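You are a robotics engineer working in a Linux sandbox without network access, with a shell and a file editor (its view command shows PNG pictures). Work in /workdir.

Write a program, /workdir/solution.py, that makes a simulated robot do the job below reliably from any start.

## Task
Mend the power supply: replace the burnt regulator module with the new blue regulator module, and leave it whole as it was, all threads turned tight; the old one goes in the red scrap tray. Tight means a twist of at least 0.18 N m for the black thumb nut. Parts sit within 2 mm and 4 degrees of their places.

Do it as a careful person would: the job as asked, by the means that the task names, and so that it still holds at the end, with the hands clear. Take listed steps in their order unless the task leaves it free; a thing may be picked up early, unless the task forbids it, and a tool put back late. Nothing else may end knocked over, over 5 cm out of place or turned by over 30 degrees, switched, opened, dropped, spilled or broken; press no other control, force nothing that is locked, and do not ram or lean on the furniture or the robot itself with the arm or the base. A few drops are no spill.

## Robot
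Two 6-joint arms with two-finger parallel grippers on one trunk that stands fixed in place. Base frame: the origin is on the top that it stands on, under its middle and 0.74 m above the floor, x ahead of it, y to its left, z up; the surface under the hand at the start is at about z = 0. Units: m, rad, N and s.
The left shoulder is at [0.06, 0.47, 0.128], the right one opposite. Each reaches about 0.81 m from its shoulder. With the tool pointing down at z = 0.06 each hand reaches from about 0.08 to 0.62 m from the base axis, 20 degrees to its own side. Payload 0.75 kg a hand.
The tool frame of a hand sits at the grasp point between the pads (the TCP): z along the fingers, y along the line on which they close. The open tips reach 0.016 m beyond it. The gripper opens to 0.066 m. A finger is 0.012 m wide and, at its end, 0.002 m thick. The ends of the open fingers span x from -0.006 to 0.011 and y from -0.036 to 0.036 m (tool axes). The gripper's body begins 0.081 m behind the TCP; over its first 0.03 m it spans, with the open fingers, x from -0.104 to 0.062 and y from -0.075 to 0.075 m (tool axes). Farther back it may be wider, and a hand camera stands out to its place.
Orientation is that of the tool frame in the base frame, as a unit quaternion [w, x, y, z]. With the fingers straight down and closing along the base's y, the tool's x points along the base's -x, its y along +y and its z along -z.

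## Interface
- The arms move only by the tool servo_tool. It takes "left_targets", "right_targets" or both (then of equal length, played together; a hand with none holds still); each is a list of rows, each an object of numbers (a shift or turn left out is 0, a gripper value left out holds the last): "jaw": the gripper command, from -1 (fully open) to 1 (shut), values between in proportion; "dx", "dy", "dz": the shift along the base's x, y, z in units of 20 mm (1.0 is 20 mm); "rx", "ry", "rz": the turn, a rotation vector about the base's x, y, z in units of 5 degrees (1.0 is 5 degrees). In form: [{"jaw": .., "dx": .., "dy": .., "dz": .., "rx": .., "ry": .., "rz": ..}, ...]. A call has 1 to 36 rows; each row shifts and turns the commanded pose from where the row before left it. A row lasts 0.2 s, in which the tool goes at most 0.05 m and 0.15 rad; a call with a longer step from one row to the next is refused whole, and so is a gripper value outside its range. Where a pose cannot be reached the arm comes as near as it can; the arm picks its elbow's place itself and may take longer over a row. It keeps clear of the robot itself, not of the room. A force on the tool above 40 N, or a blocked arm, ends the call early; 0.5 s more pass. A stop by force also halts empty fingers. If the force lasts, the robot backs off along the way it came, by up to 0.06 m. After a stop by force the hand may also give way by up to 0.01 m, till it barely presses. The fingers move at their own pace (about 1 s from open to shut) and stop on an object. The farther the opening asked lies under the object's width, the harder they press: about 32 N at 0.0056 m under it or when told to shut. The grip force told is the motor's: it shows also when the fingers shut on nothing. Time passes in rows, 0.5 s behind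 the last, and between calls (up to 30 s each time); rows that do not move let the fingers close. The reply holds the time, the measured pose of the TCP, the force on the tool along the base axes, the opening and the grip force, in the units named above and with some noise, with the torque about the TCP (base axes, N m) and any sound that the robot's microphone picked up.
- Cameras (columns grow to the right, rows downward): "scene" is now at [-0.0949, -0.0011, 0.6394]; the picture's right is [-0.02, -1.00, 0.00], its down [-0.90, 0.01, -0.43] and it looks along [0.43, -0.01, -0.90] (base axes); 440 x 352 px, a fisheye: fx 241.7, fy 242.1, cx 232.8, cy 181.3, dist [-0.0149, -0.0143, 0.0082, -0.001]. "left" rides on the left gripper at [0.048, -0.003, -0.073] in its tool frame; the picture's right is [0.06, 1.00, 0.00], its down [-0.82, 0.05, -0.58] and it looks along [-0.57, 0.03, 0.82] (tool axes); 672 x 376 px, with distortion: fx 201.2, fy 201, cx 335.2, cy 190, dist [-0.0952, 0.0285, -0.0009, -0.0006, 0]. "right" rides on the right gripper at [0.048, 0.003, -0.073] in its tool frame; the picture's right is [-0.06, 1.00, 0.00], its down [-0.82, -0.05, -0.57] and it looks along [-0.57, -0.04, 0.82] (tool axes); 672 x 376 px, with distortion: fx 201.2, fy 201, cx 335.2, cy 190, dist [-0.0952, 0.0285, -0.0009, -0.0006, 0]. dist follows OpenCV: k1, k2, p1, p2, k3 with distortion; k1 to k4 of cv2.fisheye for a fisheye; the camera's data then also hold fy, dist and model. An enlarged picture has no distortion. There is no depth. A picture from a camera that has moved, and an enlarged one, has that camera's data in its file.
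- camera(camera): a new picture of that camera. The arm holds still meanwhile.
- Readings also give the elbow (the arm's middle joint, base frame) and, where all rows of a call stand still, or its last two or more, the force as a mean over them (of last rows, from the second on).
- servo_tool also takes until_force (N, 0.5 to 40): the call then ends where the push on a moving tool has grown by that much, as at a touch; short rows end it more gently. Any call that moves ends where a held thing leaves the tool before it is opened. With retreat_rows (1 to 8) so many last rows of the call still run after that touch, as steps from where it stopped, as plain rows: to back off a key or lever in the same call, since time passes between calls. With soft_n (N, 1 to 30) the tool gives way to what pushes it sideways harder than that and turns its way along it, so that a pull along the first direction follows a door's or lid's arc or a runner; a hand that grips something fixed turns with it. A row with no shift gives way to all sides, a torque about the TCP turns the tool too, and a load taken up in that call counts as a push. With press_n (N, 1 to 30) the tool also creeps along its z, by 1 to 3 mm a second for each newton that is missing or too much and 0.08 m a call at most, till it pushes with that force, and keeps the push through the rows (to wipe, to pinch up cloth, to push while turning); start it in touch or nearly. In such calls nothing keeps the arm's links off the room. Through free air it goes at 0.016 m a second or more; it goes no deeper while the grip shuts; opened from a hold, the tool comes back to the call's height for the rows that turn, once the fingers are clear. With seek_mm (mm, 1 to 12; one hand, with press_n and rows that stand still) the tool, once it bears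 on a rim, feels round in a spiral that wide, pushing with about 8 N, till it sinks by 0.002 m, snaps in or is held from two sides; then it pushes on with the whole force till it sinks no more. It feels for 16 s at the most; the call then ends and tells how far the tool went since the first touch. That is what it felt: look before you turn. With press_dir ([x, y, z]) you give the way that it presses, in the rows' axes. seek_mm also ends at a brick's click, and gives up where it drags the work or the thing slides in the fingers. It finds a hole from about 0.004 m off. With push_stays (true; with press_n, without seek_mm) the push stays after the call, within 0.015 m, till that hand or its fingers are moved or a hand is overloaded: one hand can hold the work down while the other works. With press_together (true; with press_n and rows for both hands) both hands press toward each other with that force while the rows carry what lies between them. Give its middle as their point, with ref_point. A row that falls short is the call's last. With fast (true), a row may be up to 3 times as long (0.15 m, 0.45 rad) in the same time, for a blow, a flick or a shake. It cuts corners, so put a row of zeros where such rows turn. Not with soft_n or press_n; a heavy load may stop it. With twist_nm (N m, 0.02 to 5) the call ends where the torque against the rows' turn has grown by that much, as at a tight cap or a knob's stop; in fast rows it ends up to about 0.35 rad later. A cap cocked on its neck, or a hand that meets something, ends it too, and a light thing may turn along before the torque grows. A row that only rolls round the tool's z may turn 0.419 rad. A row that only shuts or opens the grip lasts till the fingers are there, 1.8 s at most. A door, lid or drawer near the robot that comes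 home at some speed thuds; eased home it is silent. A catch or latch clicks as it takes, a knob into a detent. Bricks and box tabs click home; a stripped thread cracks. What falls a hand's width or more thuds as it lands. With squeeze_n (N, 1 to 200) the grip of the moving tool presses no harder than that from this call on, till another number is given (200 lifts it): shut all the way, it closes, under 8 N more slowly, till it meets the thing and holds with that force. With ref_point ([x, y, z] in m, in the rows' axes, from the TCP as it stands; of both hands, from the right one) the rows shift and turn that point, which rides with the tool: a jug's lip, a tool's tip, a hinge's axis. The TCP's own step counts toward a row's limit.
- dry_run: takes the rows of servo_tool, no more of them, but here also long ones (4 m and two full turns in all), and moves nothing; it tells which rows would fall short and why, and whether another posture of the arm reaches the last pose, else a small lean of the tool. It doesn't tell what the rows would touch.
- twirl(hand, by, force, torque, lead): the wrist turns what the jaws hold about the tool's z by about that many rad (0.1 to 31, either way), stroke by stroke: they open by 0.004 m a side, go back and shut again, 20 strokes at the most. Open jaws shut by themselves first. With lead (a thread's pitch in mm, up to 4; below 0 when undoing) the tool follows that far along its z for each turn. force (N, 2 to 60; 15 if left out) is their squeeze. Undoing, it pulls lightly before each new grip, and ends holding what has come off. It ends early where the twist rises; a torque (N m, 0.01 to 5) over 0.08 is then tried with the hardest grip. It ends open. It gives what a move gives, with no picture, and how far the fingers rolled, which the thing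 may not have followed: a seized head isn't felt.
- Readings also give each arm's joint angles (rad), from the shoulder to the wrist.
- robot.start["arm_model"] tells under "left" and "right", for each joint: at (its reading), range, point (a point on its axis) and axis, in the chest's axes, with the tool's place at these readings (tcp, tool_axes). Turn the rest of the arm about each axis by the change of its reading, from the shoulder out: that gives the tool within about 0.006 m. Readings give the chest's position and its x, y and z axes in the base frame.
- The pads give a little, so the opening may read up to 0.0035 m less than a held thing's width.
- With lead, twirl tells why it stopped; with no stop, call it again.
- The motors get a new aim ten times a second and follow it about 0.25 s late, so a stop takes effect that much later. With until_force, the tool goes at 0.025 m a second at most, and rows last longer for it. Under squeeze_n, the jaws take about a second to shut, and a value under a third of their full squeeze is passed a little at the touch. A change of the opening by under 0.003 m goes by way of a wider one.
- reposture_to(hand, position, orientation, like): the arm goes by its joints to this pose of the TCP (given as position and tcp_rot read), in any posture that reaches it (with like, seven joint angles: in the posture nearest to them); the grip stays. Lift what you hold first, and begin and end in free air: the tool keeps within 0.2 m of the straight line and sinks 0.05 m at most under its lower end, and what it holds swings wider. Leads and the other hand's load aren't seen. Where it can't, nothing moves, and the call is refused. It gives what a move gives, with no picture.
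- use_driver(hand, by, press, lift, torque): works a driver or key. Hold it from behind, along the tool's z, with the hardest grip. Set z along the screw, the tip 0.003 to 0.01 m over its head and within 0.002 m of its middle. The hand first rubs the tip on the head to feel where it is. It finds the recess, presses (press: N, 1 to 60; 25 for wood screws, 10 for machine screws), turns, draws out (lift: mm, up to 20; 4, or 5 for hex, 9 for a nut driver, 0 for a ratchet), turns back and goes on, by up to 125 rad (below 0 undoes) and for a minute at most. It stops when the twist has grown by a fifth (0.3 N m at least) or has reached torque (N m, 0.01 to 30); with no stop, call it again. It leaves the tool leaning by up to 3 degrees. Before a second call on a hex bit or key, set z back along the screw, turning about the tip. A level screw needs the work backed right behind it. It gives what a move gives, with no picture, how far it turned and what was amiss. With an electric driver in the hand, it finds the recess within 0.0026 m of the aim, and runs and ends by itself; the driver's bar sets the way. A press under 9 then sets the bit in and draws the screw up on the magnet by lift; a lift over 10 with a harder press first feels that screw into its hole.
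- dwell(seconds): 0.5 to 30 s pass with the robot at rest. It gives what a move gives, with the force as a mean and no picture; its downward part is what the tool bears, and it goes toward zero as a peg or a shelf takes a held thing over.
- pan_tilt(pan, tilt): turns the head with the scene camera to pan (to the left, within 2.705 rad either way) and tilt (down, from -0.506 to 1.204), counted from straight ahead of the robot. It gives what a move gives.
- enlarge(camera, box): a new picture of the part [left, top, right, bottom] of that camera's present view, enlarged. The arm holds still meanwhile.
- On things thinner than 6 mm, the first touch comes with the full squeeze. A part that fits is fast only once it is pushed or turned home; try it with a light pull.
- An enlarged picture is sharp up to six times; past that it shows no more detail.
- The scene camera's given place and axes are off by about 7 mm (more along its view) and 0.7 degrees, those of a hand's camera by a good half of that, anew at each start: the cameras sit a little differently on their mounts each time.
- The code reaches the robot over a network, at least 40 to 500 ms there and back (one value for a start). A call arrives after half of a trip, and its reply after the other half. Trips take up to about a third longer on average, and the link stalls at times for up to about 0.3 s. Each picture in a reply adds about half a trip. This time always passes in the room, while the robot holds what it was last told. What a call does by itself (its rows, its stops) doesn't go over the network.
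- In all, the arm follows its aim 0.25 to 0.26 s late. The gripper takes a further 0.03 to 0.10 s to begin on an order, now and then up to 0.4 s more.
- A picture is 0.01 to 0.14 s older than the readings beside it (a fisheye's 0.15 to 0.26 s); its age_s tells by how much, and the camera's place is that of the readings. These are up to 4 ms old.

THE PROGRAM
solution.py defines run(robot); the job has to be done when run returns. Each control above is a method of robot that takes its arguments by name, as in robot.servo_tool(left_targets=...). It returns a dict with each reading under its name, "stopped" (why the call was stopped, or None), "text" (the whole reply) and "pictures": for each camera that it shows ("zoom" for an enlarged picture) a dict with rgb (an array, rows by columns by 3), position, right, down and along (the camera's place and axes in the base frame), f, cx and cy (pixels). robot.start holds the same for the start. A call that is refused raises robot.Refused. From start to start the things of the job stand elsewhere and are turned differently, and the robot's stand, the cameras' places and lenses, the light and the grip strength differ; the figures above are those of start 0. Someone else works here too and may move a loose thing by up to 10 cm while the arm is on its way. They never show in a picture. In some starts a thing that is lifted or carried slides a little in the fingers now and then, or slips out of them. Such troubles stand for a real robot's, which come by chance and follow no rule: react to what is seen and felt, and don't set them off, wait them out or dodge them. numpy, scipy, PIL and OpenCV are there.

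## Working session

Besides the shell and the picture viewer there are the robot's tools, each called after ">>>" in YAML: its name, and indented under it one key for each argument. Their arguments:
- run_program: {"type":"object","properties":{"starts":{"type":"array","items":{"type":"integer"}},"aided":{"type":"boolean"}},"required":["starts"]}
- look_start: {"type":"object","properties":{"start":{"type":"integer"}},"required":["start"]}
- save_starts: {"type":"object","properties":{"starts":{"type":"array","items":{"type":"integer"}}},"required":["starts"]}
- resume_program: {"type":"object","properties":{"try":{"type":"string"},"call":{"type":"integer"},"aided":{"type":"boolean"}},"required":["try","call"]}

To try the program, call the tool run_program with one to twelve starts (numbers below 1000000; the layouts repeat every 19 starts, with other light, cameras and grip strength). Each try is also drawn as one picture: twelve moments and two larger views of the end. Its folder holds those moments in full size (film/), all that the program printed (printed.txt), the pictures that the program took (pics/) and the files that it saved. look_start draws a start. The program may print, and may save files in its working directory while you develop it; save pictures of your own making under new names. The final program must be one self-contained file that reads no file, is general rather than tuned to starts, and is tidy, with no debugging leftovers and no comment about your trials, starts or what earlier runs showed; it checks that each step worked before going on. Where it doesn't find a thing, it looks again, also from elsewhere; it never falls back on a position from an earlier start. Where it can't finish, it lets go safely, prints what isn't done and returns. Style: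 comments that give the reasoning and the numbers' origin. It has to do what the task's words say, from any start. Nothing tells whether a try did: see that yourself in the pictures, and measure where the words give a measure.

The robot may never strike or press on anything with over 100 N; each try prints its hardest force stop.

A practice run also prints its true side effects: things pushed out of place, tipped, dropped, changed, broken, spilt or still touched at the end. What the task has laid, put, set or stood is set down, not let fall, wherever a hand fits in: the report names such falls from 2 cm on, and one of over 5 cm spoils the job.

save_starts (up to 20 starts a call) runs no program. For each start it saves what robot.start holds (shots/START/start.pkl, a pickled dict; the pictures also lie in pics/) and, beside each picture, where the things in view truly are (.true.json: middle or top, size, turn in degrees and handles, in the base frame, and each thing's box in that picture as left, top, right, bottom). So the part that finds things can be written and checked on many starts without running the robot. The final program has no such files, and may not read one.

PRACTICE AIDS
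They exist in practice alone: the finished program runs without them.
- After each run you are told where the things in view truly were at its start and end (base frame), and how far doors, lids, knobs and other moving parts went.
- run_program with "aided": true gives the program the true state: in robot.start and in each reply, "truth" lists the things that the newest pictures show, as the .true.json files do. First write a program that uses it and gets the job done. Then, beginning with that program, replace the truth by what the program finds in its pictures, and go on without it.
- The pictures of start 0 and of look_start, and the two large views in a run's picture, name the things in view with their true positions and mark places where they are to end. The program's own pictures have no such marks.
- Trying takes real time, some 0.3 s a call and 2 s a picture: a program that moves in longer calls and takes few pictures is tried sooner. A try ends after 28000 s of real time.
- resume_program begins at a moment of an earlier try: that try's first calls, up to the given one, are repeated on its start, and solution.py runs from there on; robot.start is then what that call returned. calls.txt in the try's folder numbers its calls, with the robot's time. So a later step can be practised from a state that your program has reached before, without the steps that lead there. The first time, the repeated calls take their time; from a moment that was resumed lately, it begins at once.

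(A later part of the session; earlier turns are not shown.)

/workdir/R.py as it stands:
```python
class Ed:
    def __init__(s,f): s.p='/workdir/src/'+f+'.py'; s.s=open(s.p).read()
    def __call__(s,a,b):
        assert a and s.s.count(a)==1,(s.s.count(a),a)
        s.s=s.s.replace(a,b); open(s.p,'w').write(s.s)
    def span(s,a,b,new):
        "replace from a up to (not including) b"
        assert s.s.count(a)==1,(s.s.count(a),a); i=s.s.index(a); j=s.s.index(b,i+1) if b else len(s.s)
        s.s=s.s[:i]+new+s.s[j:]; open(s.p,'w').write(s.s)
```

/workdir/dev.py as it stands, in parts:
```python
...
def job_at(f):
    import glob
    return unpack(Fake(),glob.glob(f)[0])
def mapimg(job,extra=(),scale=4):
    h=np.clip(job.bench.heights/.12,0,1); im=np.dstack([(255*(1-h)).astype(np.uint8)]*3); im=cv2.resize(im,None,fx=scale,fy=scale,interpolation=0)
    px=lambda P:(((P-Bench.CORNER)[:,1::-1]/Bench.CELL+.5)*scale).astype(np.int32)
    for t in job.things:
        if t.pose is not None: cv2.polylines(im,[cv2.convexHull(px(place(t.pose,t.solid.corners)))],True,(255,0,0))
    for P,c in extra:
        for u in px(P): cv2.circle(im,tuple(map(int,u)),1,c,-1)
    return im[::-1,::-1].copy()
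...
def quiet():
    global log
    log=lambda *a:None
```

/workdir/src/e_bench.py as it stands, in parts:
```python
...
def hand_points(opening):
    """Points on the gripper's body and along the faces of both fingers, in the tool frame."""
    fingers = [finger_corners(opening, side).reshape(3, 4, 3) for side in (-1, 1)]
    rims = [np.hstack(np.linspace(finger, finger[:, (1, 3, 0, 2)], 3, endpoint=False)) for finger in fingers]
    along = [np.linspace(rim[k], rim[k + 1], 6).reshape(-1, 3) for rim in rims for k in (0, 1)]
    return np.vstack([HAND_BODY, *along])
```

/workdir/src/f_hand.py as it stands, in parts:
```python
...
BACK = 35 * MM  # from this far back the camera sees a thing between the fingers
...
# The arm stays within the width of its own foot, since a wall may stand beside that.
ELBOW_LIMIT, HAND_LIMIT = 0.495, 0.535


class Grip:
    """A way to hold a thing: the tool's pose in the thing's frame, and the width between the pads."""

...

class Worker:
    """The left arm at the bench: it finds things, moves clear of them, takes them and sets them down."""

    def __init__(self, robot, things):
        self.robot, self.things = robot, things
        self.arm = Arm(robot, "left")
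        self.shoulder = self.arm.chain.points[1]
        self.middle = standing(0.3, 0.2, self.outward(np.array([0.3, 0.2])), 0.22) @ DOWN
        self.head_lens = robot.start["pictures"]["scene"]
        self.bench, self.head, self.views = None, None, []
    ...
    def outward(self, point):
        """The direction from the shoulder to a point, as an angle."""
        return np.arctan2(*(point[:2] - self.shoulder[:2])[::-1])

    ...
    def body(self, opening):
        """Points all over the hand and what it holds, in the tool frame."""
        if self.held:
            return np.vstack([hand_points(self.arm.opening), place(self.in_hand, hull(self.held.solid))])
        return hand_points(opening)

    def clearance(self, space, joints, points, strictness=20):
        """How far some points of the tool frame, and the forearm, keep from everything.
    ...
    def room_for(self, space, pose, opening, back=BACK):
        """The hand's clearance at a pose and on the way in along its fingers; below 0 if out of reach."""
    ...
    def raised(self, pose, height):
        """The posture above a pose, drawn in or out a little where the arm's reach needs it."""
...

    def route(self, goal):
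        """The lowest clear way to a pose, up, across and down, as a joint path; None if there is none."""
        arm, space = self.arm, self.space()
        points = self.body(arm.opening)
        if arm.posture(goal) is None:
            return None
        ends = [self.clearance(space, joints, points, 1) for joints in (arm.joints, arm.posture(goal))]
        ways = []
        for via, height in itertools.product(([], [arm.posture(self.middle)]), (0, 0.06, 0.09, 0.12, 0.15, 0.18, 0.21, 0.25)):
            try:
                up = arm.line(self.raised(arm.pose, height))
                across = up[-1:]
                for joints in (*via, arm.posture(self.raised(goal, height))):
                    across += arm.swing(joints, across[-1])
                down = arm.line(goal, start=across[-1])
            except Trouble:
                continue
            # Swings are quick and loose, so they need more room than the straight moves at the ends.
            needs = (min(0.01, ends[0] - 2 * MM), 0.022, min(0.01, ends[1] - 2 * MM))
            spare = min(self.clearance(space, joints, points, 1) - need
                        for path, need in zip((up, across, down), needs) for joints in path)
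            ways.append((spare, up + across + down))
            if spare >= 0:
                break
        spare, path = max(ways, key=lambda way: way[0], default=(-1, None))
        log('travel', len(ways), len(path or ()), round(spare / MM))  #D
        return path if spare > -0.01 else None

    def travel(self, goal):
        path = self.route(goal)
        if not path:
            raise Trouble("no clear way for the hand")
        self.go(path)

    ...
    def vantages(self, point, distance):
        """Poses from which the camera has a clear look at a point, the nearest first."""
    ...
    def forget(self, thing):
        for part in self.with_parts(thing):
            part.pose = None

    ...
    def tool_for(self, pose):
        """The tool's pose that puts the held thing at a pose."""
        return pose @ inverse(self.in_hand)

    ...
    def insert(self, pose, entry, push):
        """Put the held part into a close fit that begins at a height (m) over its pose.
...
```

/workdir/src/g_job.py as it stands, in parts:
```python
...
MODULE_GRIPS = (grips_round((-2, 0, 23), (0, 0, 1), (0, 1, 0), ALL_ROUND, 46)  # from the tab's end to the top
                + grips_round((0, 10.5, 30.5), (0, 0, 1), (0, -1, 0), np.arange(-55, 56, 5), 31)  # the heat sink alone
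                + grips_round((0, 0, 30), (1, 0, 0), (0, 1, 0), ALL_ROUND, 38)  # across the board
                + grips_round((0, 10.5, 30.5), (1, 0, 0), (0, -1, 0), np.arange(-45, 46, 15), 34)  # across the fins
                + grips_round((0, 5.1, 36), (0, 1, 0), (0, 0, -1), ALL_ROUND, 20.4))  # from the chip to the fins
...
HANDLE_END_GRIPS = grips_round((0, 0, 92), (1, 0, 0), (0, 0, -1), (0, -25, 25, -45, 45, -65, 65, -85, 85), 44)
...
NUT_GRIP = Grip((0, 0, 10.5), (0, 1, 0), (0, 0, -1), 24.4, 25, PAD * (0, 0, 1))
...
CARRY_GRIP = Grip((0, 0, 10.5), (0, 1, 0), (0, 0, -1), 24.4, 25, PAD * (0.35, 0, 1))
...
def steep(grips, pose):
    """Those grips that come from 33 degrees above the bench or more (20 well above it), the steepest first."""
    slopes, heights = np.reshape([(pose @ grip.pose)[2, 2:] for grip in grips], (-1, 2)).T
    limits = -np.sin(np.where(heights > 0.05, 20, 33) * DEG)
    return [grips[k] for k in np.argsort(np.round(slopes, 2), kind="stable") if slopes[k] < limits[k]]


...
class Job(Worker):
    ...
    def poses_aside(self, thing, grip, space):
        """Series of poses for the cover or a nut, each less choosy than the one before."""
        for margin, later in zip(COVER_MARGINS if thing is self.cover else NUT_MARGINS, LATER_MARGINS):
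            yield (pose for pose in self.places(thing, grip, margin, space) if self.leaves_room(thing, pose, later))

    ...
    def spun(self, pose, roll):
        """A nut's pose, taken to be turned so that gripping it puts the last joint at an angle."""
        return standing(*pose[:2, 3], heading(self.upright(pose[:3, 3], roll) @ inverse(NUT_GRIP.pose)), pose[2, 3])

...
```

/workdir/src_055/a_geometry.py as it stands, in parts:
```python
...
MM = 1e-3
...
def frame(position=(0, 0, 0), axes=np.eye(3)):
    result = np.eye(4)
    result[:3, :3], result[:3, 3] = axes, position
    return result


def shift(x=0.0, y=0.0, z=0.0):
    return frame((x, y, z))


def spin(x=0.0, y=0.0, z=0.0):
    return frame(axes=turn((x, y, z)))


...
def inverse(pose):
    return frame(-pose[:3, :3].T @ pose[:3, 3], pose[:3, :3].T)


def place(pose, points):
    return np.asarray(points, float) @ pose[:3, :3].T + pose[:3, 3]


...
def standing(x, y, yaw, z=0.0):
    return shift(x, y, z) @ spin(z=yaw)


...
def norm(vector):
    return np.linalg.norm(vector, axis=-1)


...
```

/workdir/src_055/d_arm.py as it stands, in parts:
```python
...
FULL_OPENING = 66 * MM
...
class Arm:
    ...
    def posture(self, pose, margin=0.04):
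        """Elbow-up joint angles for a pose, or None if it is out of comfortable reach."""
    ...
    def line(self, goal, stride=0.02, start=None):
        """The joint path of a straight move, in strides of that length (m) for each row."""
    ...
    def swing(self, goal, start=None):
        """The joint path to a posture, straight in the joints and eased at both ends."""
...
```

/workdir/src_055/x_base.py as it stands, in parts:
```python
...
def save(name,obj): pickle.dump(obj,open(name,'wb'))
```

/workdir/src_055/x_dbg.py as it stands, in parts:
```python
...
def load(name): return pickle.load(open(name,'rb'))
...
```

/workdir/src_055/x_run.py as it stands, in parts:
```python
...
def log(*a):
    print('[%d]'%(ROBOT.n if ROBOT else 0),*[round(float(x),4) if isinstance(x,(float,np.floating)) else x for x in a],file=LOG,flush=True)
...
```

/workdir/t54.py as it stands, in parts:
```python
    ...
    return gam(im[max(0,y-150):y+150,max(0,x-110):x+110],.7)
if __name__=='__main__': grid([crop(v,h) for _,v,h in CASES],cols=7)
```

```bash
cd /workdir && cat dev.py | cut -c1-220
```

```text
import glob
for f in sorted(glob.glob('/workdir/src/[a-w]_*.py'))+['/workdir/src/x_dbg.py','/workdir/src/x_run.py']: exec(compile(open(f).read(),f,'exec'))
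def grid(ims,out='m',cols=3,scale=1):
    h=max(i.shape[0] for i in ims);w=max(i.shape[1] for i in ims);rows=(len(ims)+cols-1)//cols
    W=np.zeros((h*rows,w*cols,3),np.uint8)
    for j,i in enumerate(ims):
        if i.ndim==2: i=np.dstack([i]*3)
        W[j//cols*h:j//cols*h+i.shape[0],j%cols*w:j%cols*w+i.shape[1]]=i
    if scale!=1: W=cv2.resize(W,None,fx=scale,fy=scale,interpolation=cv2.INTER_AREA if scale<1 else cv2.INTER_CUBIC)
    Image.fromarray(W).save('/workdir/v/'+out+'.png')
def gam(im,g=.55): return (255*(im/255.)**g).astype(np.uint8)
def tri(V,pts,F=np.eye(4),cols=3,w=672,h=378):
    "triangulate montage pixel coordinates; result in frame F (mm) and ray misses"
    A=np.zeros((3,3));b=np.zeros(3);R=[]
    for x,y in pts:
        v=V[int(y//h)*cols+int(x//w)]; r=unit(v.pose[:3,:3]@np.r_[(np.array([x%w,y%h])-v.centre)/v.f,1]); P=np.eye(3)-np.outer(r,r); A+=P;b+=P@v.eye;R.append((P,v.eye))
    p=np.linalg.solve(A,b); return place(inverse(F),p)/MM, round(max(norm(P@(p-e)) for P,e in R)/MM,2)
def dimfit(make,dims,views,pose,fixed=(),reaches=(2,1.5,1,.6,.4,.4),nuis=(.3*MM,.1*DEG)):
    "fit a Solid's dimensions (dict, mm), its pose and small per-view corrections"
    names=[k for k in dims if k not in fixed]; n=len(names); P=[np.eye(4)]*len(views); X=np.zeros((len(views),6)); d0=dict(dims)
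    for reach in reaches:
        S=make(**dims); G=[(make(**{**dims,k:dims[k]+1e-3}).samples[:,:3]-S.samples[:,:3])/1e-3 for k in names]
        idx={tuple(np.round(s,9)):i for i,s in enumerate(S.samples)}
        N=n+6+6*len(views); H=np.zeros((N,N)); b=np.zeros(N); tot=m=0
        for j,v in enumerate(views):
            T=pose@nudge(X[j]); E=S.edges(v,T)
            if not len(E): continue
            I=[idx[tuple(np.round(e[:6],9))] for e in E]
            span=max(2.5,reach*MM*v.f/norm(T[:3,3]-v.eye)); im=cv2.GaussianBlur(tone(v.rgb),(0,0),max(.7,span/10))
            px,ac,wh,st=find_steps(v,im,moved(T,E),span); w=st/(1+(wh/(span/2))**2)**2; k=np.arange(len(E)),w.argmax(1); miss,w=wh[k],w[k]
            loc=(place(T,E[:,:3])-v.eye)@v.pose[:3,:3]; sl=v.f/loc[:,2:]*np.c_[ac,-(ac*loc[:,:2]).sum(1)/loc[:,2]]@v.pose[:3,:3].T@T[:3,:3]
            J=np.zeros((len(E),N)); J[:,:n]=np.array([(sl*g[I]).sum(1) for g in G]).T; J6=np.c_[sl,np.cross(E[:,:3],sl)]; J[:,n:n+6]=J6; J[:,n+6+6*j:n+12+6*j]=J6
            H+=J.T@(J*w[:,None]); b+=J.T@(w*miss); tot+=len(E); m+=((abs(miss)<1.5)&(w>.1)).sum()
        pr=np.r_[np.full(n,1/2**2),[1/.005**2]*3,[1/.05**2]*3,np.tile([1/nuis[0]**2]*3+[1/nuis[1]**2]*3,len(views))]*4
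        b[n+6:]-=pr[n+6:]*X.ravel(); x=np.linalg.solve(H+np.diag(pr),b)
        dims={**dims,**{k:dims[k]+x[i] for i,k in enumerate(names)}}; pose=pose@nudge(x[n:n+6]); X+=x[n+6:].reshape(-1,6)
    sd=np.sqrt(np.diag(np.linalg.inv(H+np.diag(pr))))
    print(m,tot,six(pose)); print(', '.join('%s=%.1f%s'%(k,dims[k],'?' if sd[i]>.3 else '') for i,k in enumerate(names)))
    return dims,pose,[pose@nudge(x) for x in X]
def colours(S,views,poses):
    out={}
    for v,T in zip(views,poses):
        u=np.mgrid[4:668:5,4:374:5].reshape(2,-1).T; r=unit(np.c_[(u-v.centre)/v.f,np.ones(len(u))]@v.pose[:3,:3].T); d,c=S.cast(T,v.eye,r)
        ok=~behind_fingers(v,v.eye+r*.2)
        for k,p in zip(np.round(c[ok]).astype(int),v.rgb[u[ok,1],u[ok,0]]): out.setdefault(tuple(map(int,k)),[]).append(p)
    for k,p in sorted(out.items(),key=lambda a:-len(a[1]))[:26]: print(k,len(p),np.median(p,0))
class Fake:
    start={}; n=0
def job_at(f):
    import glob
    return unpack(Fake(),glob.glob(f)[0])
def mapimg(job,extra=(),scale=4):
    h=np.clip(job.bench.heights/.12,0,1); im=np.dstack([(255*(1-h)).astype(np.uint8)]*3); im=cv2.resize(im,None,fx=scale,fy=scale,interpolation=0)
    px=lambda P:(((P-Bench.CORNER)[:,1::-1]/Bench.CELL+.5)*scale).astype(np.int32)
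    for t in job.things:
        if t.pose is not None: cv2.polylines(im,[cv2.convexHull(px(place(t.pose,t.solid.corners)))],True,(255,0,0))
    for P,c in extra:
        for u in px(P): cv2.circle(im,tuple(map(int,u)),1,c,-1)
    return im[::-1,::-1].copy()
def view_from(job,png,opening):
    import json,glob
    png=glob.glob(png)[0]; d=json.load(open(png[:-3]+'json')); d['rgb']=np.array(Image.open(png).convert('RGB')); a=job.arm
    tool=camera_pose(d)@inverse(a.told_mount); z=a.zero; a.zero=z*0; q=a.posture(tool,-1); a.zero=z; T=a.chain.pose(q+z)
    return View(d,T@a.mount,T,q,opening)
def kshow(run,calls,state=2):
    K=load('runs/%s/klog.pkl'%run); job=job_at('runs/%s/state%02d.pkl'%(run,state)); a=job.arm
    ids=[int(l.split()[0]) for l in open('runs/%s/calls.txt'%run) if 'servo_tool' in l]
    for c in calls:
        if c in ids and ids.index(c)<len(K):
            k=K[ids.index(c)]; p=a.chain.pose(k[1]+a.zero); print(c,p[:3,3]/MM,'q',k[1],'dq',(k[0]-k[1])*1e3,'F',k[2],k[5] or '')
    return job,K,ids
def fallen_job(run,n,state=5,thing='cover'):
    job=job_at('runs/%s/state%02d.pkl'%(run,state)); job.old_heights=job.bench.heights.copy(); S=load('runs/%s/survey%d.pkl'%(run,n))
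    job.bench.heights=S['heights']; job.views=[dv(v) for v in S['views']]; job.head=dv(S['head']); t=getattr(job,thing); t.mount=t.pose=None; t.fallen=True
    return job
def quiet():
    global log
    log=lambda *a:None
```

```bash
cd /workdir && cat > t60.py <<'E'
from dev import *
quiet()
def at(run,state,call):
    job=job_at('runs/%s/state%02d.pkl'%(run,state)); K=load('runs/%s/klog.pkl'%run)
    ids=[int(l.split()[0]) for l in open('runs/%s/calls.txt'%run) if 'servo_tool' in l]
    c=max(i for i in ids if i<=call); job.arm.reading=K[ids.index(c)][1]; return job
def parts(job,space,joints,points):
    pose, links, _ = job.arm.chain.links(joints); P=place(pose,points)
    own = np.vstack([links[0], np.linspace(links[1], links[2], 6)])
    spare = norm(P[:, None] - own).min() - 0.115 if joints[2] > 2.3 else 1.0
    F=np.linspace(links[2], links[4], 8) - (0, 0, 0.04)
    return 'own %d hand %d fore %d mat %d elbowy %d handy %d'%tuple(np.round(np.array([min(spare,.999),space.clearance(P),space.clearance(F),P[:,2].min()+5*MM,links[2,1],P[:,1].max()])/MM))
def explain(job,goal):
    self=job; arm, space = self.arm, self.space(); points = self.body(arm.opening)
    print('from',np.round(arm.joints,2),parts(job,space,arm.joints,points)); print('to  ',np.round(arm.posture(goal),2),parts(job,space,arm.posture(goal),points))
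    ends = [self.clearance(space, joints, points, 1) for joints in (arm.joints, arm.posture(goal))]
    for via, height in itertools.product(([], [arm.posture(self.middle)]), (0, 0.06, 0.09, 0.12, 0.15, 0.18, 0.21, 0.25)):
        try:
            up = arm.line(self.raised(arm.pose, height)); across = up[-1:]
            for joints in (*via, arm.posture(self.raised(goal, height))): across += arm.swing(joints, across[-1])
            down = arm.line(goal, start=across[-1])
        except Trouble as e: print(len(via),height,e); continue
        needs = (min(0.01, ends[0] - 2 * MM), 0.022, min(0.01, ends[1] - 2 * MM))
        s=min(((self.clearance(space, joints, points, 1) - need,k,i,joints) for k,(path, need) in enumerate(zip((up, across, down), needs)) for i,joints in enumerate(path)),key=lambda t:t[0])
        print(len(via),height,round(s[0]/MM),'leg',s[1],s[2],'/',len((up,across,down)[s[1]]),np.round(s[3],2),parts(job,space,s[3],points))
if __name__=='__main__':
  for run,call in (('058_start67',572),('058_start60',609)):
    job=at(run,9,call); nut=job.nuts[0]; job.arm.opening=CARRY_GRIP.opening
    space=job.space(nut)
    for roll in (0,-.8,.8,-1.6,1.6): print(roll,round(job.room_for(space,job.spun(nut.pose,roll)@NUT_GRIP.pose,NUT_GRIP.opening)/MM,1),end='; ')
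    nut.pose = max((job.spun(nut.pose, roll) for roll in (0, -0.8, 0.8, -1.6, 1.6)),key=lambda pose: min(job.room_for(space, pose @ NUT_GRIP.pose, NUT_GRIP.opening), 0.0085))
    print(); explain(job,nut.pose@CARRY_GRIP.pose@shift(z=-BACK))
    Image.fromarray(mapimg(job,[(place(nut.pose@CARRY_GRIP.pose,hand_points(.04)),(0,160,0))])).save('v/%s.png'%run)
E
python3 t60.py
```

```text
0 0.0; -0.8 8.5; 0.8 8.5; -1.6 8.5; 1.6 8.5; 
from [1.59 0.03 2.06 0.01 1.04 1.55] own 999 hand 23 fore 40 mat 66 elbowy 402 handy 217
to   [ 1.64  0.08  2.08 -0.    0.98 -0.84] own 999 hand 14 fore 40 mat 43 elbowy 387 handy 215
0 0 -22 leg 1 14 / 25 [1.62 0.06 2.08 0.01 1.   0.1 ] own 999 hand 0 fore 40 mat 52 elbowy 393 handy 202
0 0.06 -22 leg 1 14 / 25 [1.62 0.05 2.07 0.01 1.01 0.1 ] own 999 hand 0 fore 40 mat 55 elbowy 395 handy 202
0 0.09 -22 leg 1 14 / 25 [1.62 0.01 2.03 0.01 1.09 0.1 ] own 999 hand 0 fore 40 mat 78 elbowy 406 handy 202
0 0.12 -22 leg 1 14 / 25 [ 1.62 -0.03  1.97  0.    1.19  0.1 ] own 999 hand 0 fore 40 mat 108 elbowy 419 handy 202
0 0.15 -22 leg 1 14 / 25 [ 1.62 -0.06  1.91  0.    1.29  0.11] own 999 hand 0 fore 40 mat 138 elbowy 428 handy 202
0 0.18 -22 leg 1 14 / 25 [ 1.62 -0.08  1.83  0.    1.39  0.11] own 999 hand 0 fore 40 mat 168 elbowy 435 handy 202
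0 0.21 -22 leg 1 14 / 25 [ 1.62 -0.09  1.74  0.    1.49  0.11] own 999 hand 0 fore 40 mat 198 elbowy 439 handy 202
0 0.25 -22 leg 1 14 / 25 [ 1.62 -0.09  1.61  0.    1.63  0.11] own 999 hand 0 fore 40 mat 238 elbowy 439 handy 202
1 0 -22 leg 1 29 / 34 [ 1.49  0.07  1.99 -0.    1.08 -0.68] own 999 hand 0 fore 40 mat 71 elbowy 391 handy 193
1 0.06 -22 leg 1 29 / 34 [ 1.49  0.06  1.99 -0.    1.1  -0.68] own 999 hand 0 fore 40 mat 75 elbowy 393 handy 193
1 0.09 -22 leg 1 30 / 34 [ 1.54  0.02  1.97 -0.    1.15 -0.73] own 999 hand 0 fore 40 mat 93 elbowy 405 handy 201
1 0.12 -22 leg 1 30 / 34 [ 1.54 -0.02  1.92 -0.    1.24 -0.73] own 999 hand 0 fore 40 mat 120 elbowy 416 handy 202
1 0.15 -22 leg 1 30 / 34 [ 1.54 -0.05  1.86 -0.    1.33 -0.73] own 999 hand 0 fore 40 mat 147 elbowy 424 handy 203
1 0.18 -22 leg 1 30 / 34 [ 1.54 -0.07  1.79 -0.    1.42 -0.73] own 999 hand 0 fore 40 mat 173 elbowy 430 handy 204
1 0.21 -22 leg 1 30 / 34 [ 1.54 -0.08  1.72 -0.    1.5  -0.73] own 999 hand 0 fore 40 mat 199 elbowy 433 handy 204
1 0.25 -22 leg 1 30 / 34 [ 1.54 -0.08  1.6  -0.    1.62 -0.73] own 999 hand 0 fore 40 mat 234 elbowy 434 handy 204
0 8.6; -0.8 8.6; 0.8 0.0; -1.6 8.6; 1.6 8.6; 
from [1.42 0.16 1.93 0.01 1.04 1.55] own 999 hand 36 fore 40 mat 54 elbowy 364 handy 184
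to   [ 1.46  0.19  1.92  0.    1.03 -0.01] own 999 hand 22 fore 40 mat 44 elbowy 354 handy 162
0 0 -5 leg 1 11 / 17 [1.45 0.19 1.92 0.   1.03 0.41] own 999 hand 17 fore 40 mat 46 elbowy 357 handy 163
0 0.06 -5 leg 1 11 / 17 [1.45 0.18 1.92 0.   1.04 0.41] own 999 hand 17 fore 40 mat 49 elbowy 359 handy 163
0 0.09 -5 leg 1 11 / 17 [1.45 0.14 1.87 0.   1.13 0.41] own 999 hand 17 fore 40 mat 78 elbowy 371 handy 163
0 0.12 -5 leg 1 11 / 17 [1.45 0.1  1.81 0.   1.23 0.41] own 999 hand 17 fore 40 mat 108 elbowy 382 handy 163
0 0.15 -5 leg 1 11 / 17 [1.45 0.07 1.75 0.   1.32 0.41] own 999 hand 17 fore 40 mat 138 elbowy 390 handy 163
0 0.18 -5 leg 1 11 / 17 [1.45 0.05 1.67 0.   1.42 0.41] own 999 hand 17 fore 40 mat 168 elbowy 396 handy 163
0 0.21 -5 leg 1 11 / 17 [1.45 0.04 1.58 0.   1.52 0.41] own 999 hand 17 fore 40 mat 198 elbowy 399 handy 163
0 0.25 -5 leg 1 11 / 17 [1.45 0.04 1.45 0.   1.65 0.41] own 999 hand 17 fore 40 mat 238 elbowy 398 handy 163
1 0 -2 leg 1 23 / 28 [ 1.26  0.13  1.81  0.    1.2  -0.01] own 999 hand 20 fore 40 mat 96 elbowy 376 handy 173
1 0.06 -2 leg 1 23 / 27 [ 1.31  0.14  1.83  0.    1.17 -0.01] own 999 hand 20 fore 40 mat 87 elbowy 372 handy 169
1 0.09 0 leg 1 26 / 27 [ 1.46  0.14  1.87  0.    1.13 -0.01] own 999 hand 22 fore 40 mat 78 elbowy 370 handy 162
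1 0.12 0 leg 1 25 / 26 [ 1.46  0.1   1.81  0.    1.23 -0.01] own 999 hand 22 fore 40 mat 108 elbowy 380 handy 162
1 0.15 0 leg 1 25 / 26 [ 1.46  0.08  1.74  0.    1.33 -0.01] own 999 hand 22 fore 40 mat 138 elbowy 389 handy 162
1 0.18 0 leg 1 25 / 26 [ 1.46  0.06  1.66  0.    1.42 -0.01] own 999 hand 22 fore 40 mat 168 elbowy 394 handy 162
1 0.21 0 leg 1 25 / 26 [ 1.46  0.05  1.58  0.    1.52 -0.01] own 999 hand 22 fore 40 mat 198 elbowy 397 handy 162
1 0.25 0 leg 1 25 / 26 [ 1.46  0.05  1.44  0.    1.65 -0.01] own 999 hand 22 fore 40 mat 238 elbowy 397 handy 162
```

```bash
cd /workdir && awk '{ if (match($0,/^\[[0-9]+\]/)) c=substr($0,2,RLENGTH-2)+0; if (c>=570 && c<=645) print }' runs/058_start57/log.txt | grep -av "\] down\|fit cover None" | cut -c1-170 | head -90; ls runs/058_start57/*.pkl | grep -v '/v0'
```

```text
[571]   fit cover (200, 200, array([-0.78,  0.2 , -0.13,  0.13,  0.37, -0.04]))
[571]    truth the cover [160.64 -19.59  44.89] off [9.64 5.41 0.89] yaw 48.0
[578] at [ 0.18 -0.23  2.48 -0.47 -0.29 -0.08]
[579] at [-0.35  1.19 -1.32 -0.26 -0.19 -0.02]
[581] grasp the cover 0.0134 32.8
[584]   fit cover (167, 167, array([ 0.12, -0.43, -0.39, -0.23, -0.14, -0.03]))
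[584] in hand the cover [ 0.77  0.01 -1.02 -0.05  0.01 -0.09]
[584]    truth the cover [160.28 -19.56  78.84] off [10.28  4.44  0.84] yaw 47.0
[584] travel 7 27 10
[585] !! servo_tool [] stopped in row 11 (left hand): the held thing left the tool; the comma
[586] TROUBLE the cover slipped out of the fingers 6 ['y", line 2131, in put_cover_on', 'tion.py", line 1211, in travel', 'solution.py", line 1228, in go', 'ution.py", li
[587] travel 1 24 18
[624] survey 10
[624] travel 1 23 15
[627]   fit cover (312, 312, array([ 1.88,  3.66,  3.88,  0.84, -1.38,  0.35]))
[627]   fit cover (312, 312, array([ 2.49,  7.77,  8.34,  2.34, -0.42, -0.06]))
[627]    truth the cover [121.52  -3.2   52.22] off [9.52 3.8  1.22] yaw 71.0
[627] move 18 0.044 [-0.38  0.2  -0.9 ] [-0.4   0.13 -0.91] [ 0.14  0.2  -0.01]
[628] travel 5 24 2
[631]   fit cover (286, 286, array([-1.09,  0.79, -0.43,  0.23,  0.48, -0.04]))
[631]    truth the cover [120.87  -2.61  51.79] off [8.87 4.39 0.79] yaw 71.0
[638] at [ 1.23  1.14 -3.89  0.91  0.57 -0.32]
[639] at [ 0.45  1.08 -1.08  0.78  0.35 -0.19]
[641] grasp the cover 0.0415 32.8
[642] travel 16 21 -10
[642] TROUBLE no clear way for the hand 6 ['y", line 2120, in put_cover_on', 'tion.py", line 1869, in settle', 'ion.py", line 1832, in arrange', 'on.py", line 1510, in se
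[644]   fit cover (242, 242, array([-0.56, -0.25, -0.82, -0.25,  0.6 ,  0.15]))
[644] in hand the cover [-0.19  0.35 -0.82  0.98  0.06  0.24]
[644]    truth the cover [120.98   0.78  70.26] off [8.98 4.78 0.26] yaw 71.0
[644] travel 16 15 -10
[644] travel 16 26 -10
[644] travel 16 24 -10
[644] travel 16 25 -10
[644] travel 16 29 -10
[644] travel 16 22 -10
[644] travel 16 24 -10
[644] travel 16 28 -10
[644] travel 16 26 -10
[644] travel 16 24 -10
[644] travel 16 28 -10
[644] travel 16 25 -10
[644] travel 16 26 -10
[644] travel 16 16 -10
[644] travel 16 23 -10
[644] travel 16 25 -10
[644] travel 16 29 -10
[644] travel 16 24 -10
[644] travel 16 24 -10
[644] travel 16 16 -10
[644] travel 16 24 -10
[644] travel 16 28 -10
[644] travel 16 26 -10
[644] travel 16 24 -10
[644] travel 16 45 -11
[644] travel 16 26 -10
[644] travel 16 23 -10
[644] travel 16 22 -10
[644] travel 16 25 -10
[644] travel 16 29 -10
[644] travel 16 29 -10
[644] travel 16 24 -10
[644] travel 16 29 -10
[644] travel 16 29 -10
[644] travel 16 28 -10
[644] travel 16 15 -10
[644] TROUBLE there is no room to lay the cover aside 3 ['ion.py", line 2252, in recover', 'n.py", line 1933, in lay_aside']
runs/058_start57/klog.pkl
runs/058_start57/state00.pkl
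runs/058_start57/state01.pkl
runs/058_start57/state02.pkl
runs/058_start57/state03.pkl
runs/058_start57/state04.pkl
runs/058_start57/state05.pkl
runs/058_start57/state06.pkl
runs/058_start57/state07.pkl
runs/058_start57/state08.pkl
runs/058_start57/survey160.pkl
runs/058_start57/survey624.pkl
runs/058_start57/survey70.pkl
```

View /workdir/runs/058_start57/film.png

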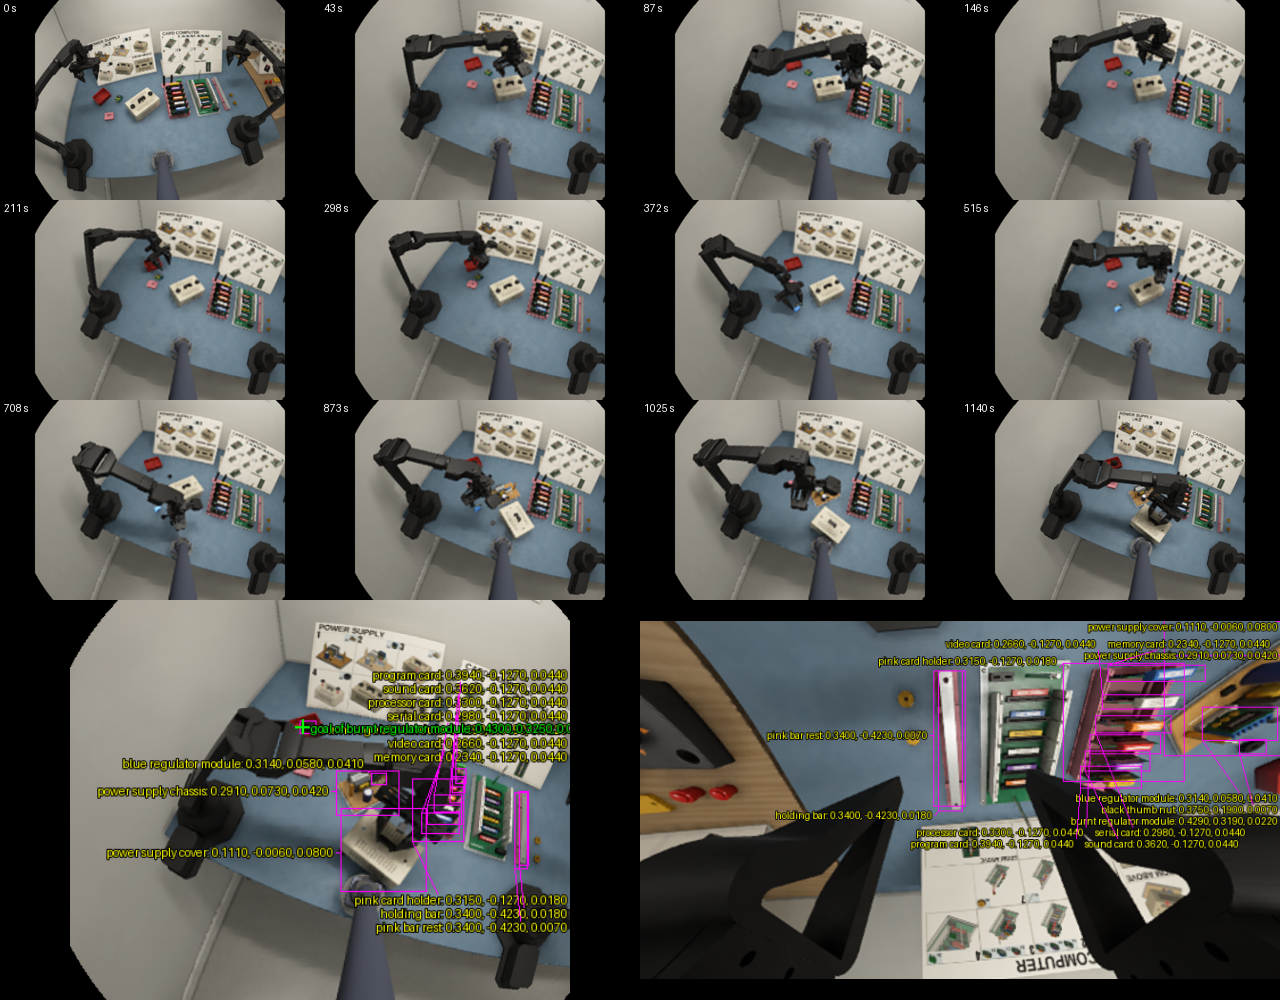

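```bash
cd /workdir && cp -r src src_058 && cat > /tmp/e.py <<'E'
import sys; sys.path.insert(0,'/workdir')
from R import Ed
r=Ed('f_hand')
r('''ELBOW_LIMIT, HAND_LIMIT = 0.495, 0.535
''','''ELBOW_LIMIT, HAND_LIMIT = 0.495, 0.535
# Ways up into the open: a height (m), then a step (m) away from the shoulder and a swerve (rad) round it.
CLIMBS = [(height, 0, 0) for height in (0, 0.06, 0.09, 0.12, 0.15, 0.18, 0.21, 0.25)]
SIDESTEPS = list(itertools.product((0.15, 0.23), (0, -0.08, 0.08), (0, 0.2, -0.2)))
''')
r('''class Worker:
''','''def clearest(ways):
    """Of some pairs of spare room and path, the first that has room to spare, or else the roomiest."""
    best = -1.0, []
    for way in ways:
        best = max(best, way, key=lambda way: way[0])
        if best[0] >= 0:
            break
    return best


class Worker:
''')
s=open('/workdir/src/f_hand.py').read()
a=s.index('    def route(self, goal):'); b=s.index('    def travel(self, goal):')
s=s[:a]+'''    def ascent(self, joints, height, step, swerve):
        """The straight path from a posture up to a height and on to the side; None if that is out of reach."""
        arm = self.arm
        try:
            top = self.raised(arm.chain.pose(joints), height)
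            path = [joints] + arm.line(top, start=joints)
            if step or swerve:
                axes = frame(self.shoulder) @ spin(z=self.outward(top[:3, 3]))
                top = self.raised(axes @ spin(z=swerve) @ shift(step) @ inverse(axes) @ top, height)
                path += arm.line(top, start=path[-1])
        except Trouble:
            return None
        return path if np.allclose(path[-1], arm.posture(top), atol=0.02) else None

    def route(self, goal):
        """The lowest clear way to a pose, up, across and down, as a joint path; None if there is none."""
        arm, space = self.arm, self.space()
        points, end = self.body(arm.opening), arm.posture(goal)
        if end is None:
            return None

        def spare(path, need):
            return min(self.clearance(space, joints, points, 1) for joints in path) - need

        def ascents(joints, options):
            need = min(0.01, spare([joints], 2 * MM))
            for option in options:
                path = self.ascent(joints, *option)
                yield (spare(path, need), path) if path else (-1.0, [joints])

        def join(first, second):
            # Swings are quick and loose, so they need more room than the straight moves at the ends.
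            (room, up), (other_room, down) = first, second
            across = arm.swing(down[-1], up[-1])
            return min(room, other_room, spare(across, 0.022)), up[1:] + across + down[-2::-1]

        room, path = clearest(map(join, ascents(arm.joints, CLIMBS), ascents(end, CLIMBS)))
        if room < 0:  # something tall is near: go by the middle of the bench, and step away from it if need be
            middle = 0.0, [arm.posture(self.middle)]
            there = clearest(join(up, middle) for up in ascents(arm.joints, CLIMBS + SIDESTEPS))
            onward = clearest(join(middle, down) for down in ascents(end, CLIMBS + SIDESTEPS))
            room, path = clearest([(room, path), (min(there[0], onward[0]), there[1] + onward[1])])
        log('travel', len(path), round(room / MM))  #D
        return path if room > -0.01 else None

'''+s[b:]
open('/workdir/src/f_hand.py','w').write(s)
E
python3 /tmp/e.py && cat > t61.py <<'E'
from t60 import *
import time
src=open('src_058/f_hand.py').read(); a=src.index('    def route(self, goal):'); b=src.index('    def travel(self, goal):')
import textwrap; exec(textwrap.dedent(src[a:b]).replace('def route','def old_route'),globals())
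import dev
def both(job,goal):
    out=[]
    for f in (old_route,Worker.route):
        L=[]; dev.log=globals()['log']=lambda *a:L.append(a); t=time.process_time(); p=f(job,goal); out.append((p,L[-1][-1] if L else None,time.process_time()-t))
    dev.log=globals()['log']=lambda *a:None
    return out
if __name__=='__main__':
  for run,call in (('058_start67',572),('058_start60',609)):
    job=at(run,9,call); nut=job.nuts[0]; job.arm.opening=CARRY_GRIP.opening
    for roll in (0,-.8,.8,-1.6,1.6):
        nut.pose=job.spun(nut.pose,roll); g=nut.pose@CARRY_GRIP.pose@shift(z=-BACK)
        print(run,roll,round(job.room_for(job.space(nut),nut.pose@NUT_GRIP.pose,NUT_GRIP.opening)/MM),[(p and len(p),s,round(t,2)) for p,s,t in both(job,g)])
  job=at('058_start57',8,642); job.bench.heights=load('runs/058_start57/survey624.pkl')['heights']; c=job.cover; v=load('runs/058_start57/v0644.pkl'); c.pose=v['pose']; job.bench.forget(Thing and c)
  job.held=c; job.arm.opening=.0415; job.in_hand=inverse(job.arm.pose)@c.pose; job.grip=HANDLE_END_GRIPS[0]
  for pose in itertools.islice(next(job.poses_aside(c,job.grip,job.space())),0,30,5):
    print(pose[:3,3],[(p and len(p),s,round(t,2)) for p,s,t in both(job,shift(z=.025)@job.tool_for(pose))])
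E
python3 t61.py
```

```text
058_start67 0 0 [(None, -22, 0.29), (37, 0, 0.29)]
058_start67 -0.8 8 [(40, -2, 0.27), (38, 0, 0.28)]
058_start67 0.8 8 [(None, -22, 0.29), (45, 0, 0.34)]
058_start67 -1.6 8 [(5, -4, 0.26), (45, 0, 0.28)]
058_start67 1.6 8 [(48, -6, 0.32), (51, 0, 0.33)]
058_start60 0 9 [(31, 0, 0.28), (33, 0, 0.26)]
058_start60 -0.8 9 [(12, -5, 0.28), (35, 0, 0.26)]
058_start60 0.8 0 [(None, -22, 0.31), (39, 0, 0.28)]
058_start60 -1.6 9 [(5, 6, 0.05), (4, 6, 0.06)]
058_start60 1.6 9 [(None, -11, 0.31), (46, 0, 0.29)]
[ 0.06  0.18 -0.01] [(31, -9, 0.26), (28, 0, 0.5)]
[ 0.14  0.2  -0.01] [(33, -9, 0.25), (32, 0, 0.52)]
[ 0.16  0.22 -0.01] [(17, -9, 0.24), (28, 0, 0.5)]
[ 0.1   0.2  -0.01] [(29, -9, 0.24), (26, 0, 0.47)]
[ 0.08  0.18 -0.01] [(30, -9, 0.22), (27, 0, 0.5)]
[ 0.12  0.18 -0.01] [(None, -11, 0.25), (34, 0, 0.61)]
```

```bash
cd /workdir && cat > t62.py <<'E'
from t61 import *
rng=np.random.default_rng(0); stats=[]; bad=[]
for f in sorted(glob.glob('runs/05[378]_*/state09.pkl'))[:18]:
    job=job_at(f); nut=job.nuts[0]; job.held=None; home=job.arm.reading.copy()
    for k in range(14):
        job.arm.reading=home; space=job.space(nut); kind=k%2
        thing=nut if kind==0 else job.new
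        if kind: thing.mount=None
        space=job.space(thing)
        for _ in range(300):
            p=np.array([rng.uniform(-.05,.52),rng.uniform(-.1,.5),0])
            if space.room(p[None])[0]<.02+.015*kind: continue
            if kind==0:
                pose=job.spun(frame(p)@nut.rests[0],rng.choice([0,-.8,.8,-1.6,1.6])); grip=CARRY_GRIP
            else:
                pose=standing(*p[:2],rng.uniform(-3,3))@thing.rests[rng.integers(3)]; G=steep(MODULE_GRIPS,pose); grip=G[rng.integers(len(G))]
            r=job.room_for(space,pose@grip.pose,grip.opening)
            if r>.005 and (space.room(p[None])[0]<.07 or norm(p)<.2): break
        else: continue
        old=thing.pose; thing.pose=pose; V=job.vantages(p,.12+1.3*thing.radius)
        if not V: bad.append(('novantage',f,p)); thing.pose=old; continue
        job.arm.opening=FULL_OPENING; A=both(job,V[0])
        job.arm.reading=job.arm.posture(V[0])-job.arm.zero; job.arm.opening=grip.opening
        B=both(job,pose@grip.pose@shift(z=-BACK))
        for X in (A,B):
            P=X[1][0]; step=P and np.abs(np.diff(P,axis=0)).max(initial=0); lim=P and min((np.array(P)-job.arm.zero-job.arm.chain.low).min(),(job.arm.chain.high-np.array(P)+job.arm.zero).min())
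            stats.append((X[0][1] if X[0][1] is not None else -999,X[1][1] if X[1][1] is not None else -999,step or 0,lim if P else 1,X[1][2]))
            if P is None: bad.append((f,kind,np.round(p,2),X[0][1],X[1][1],X is B))
        thing.pose=old
S=np.array(stats); print(len(S),'old none',(S[:,0]<=-10).sum(),'old neg',(S[:,0]<0).sum(),'new none',(S[:,1]<=-10).sum(),'new neg',(S[:,1]<0).sum(),'step',np.sort(S[:,2])[-5:],'lim',np.sort(S[:,3])[:5],'time',S[:,4].max())
for b in bad: print(b)
E
time python3 t62.py
```

```text
476 old none 13 old neg 36 new none 0 new neg 1 step [0.13 0.13 0.13 0.15 0.2 ] lim [0.07 0.16 0.18 0.19 0.23] time 0.5811786069999982
real	2m6.993s
user	2m4.208s
sys	0m2.468s
```

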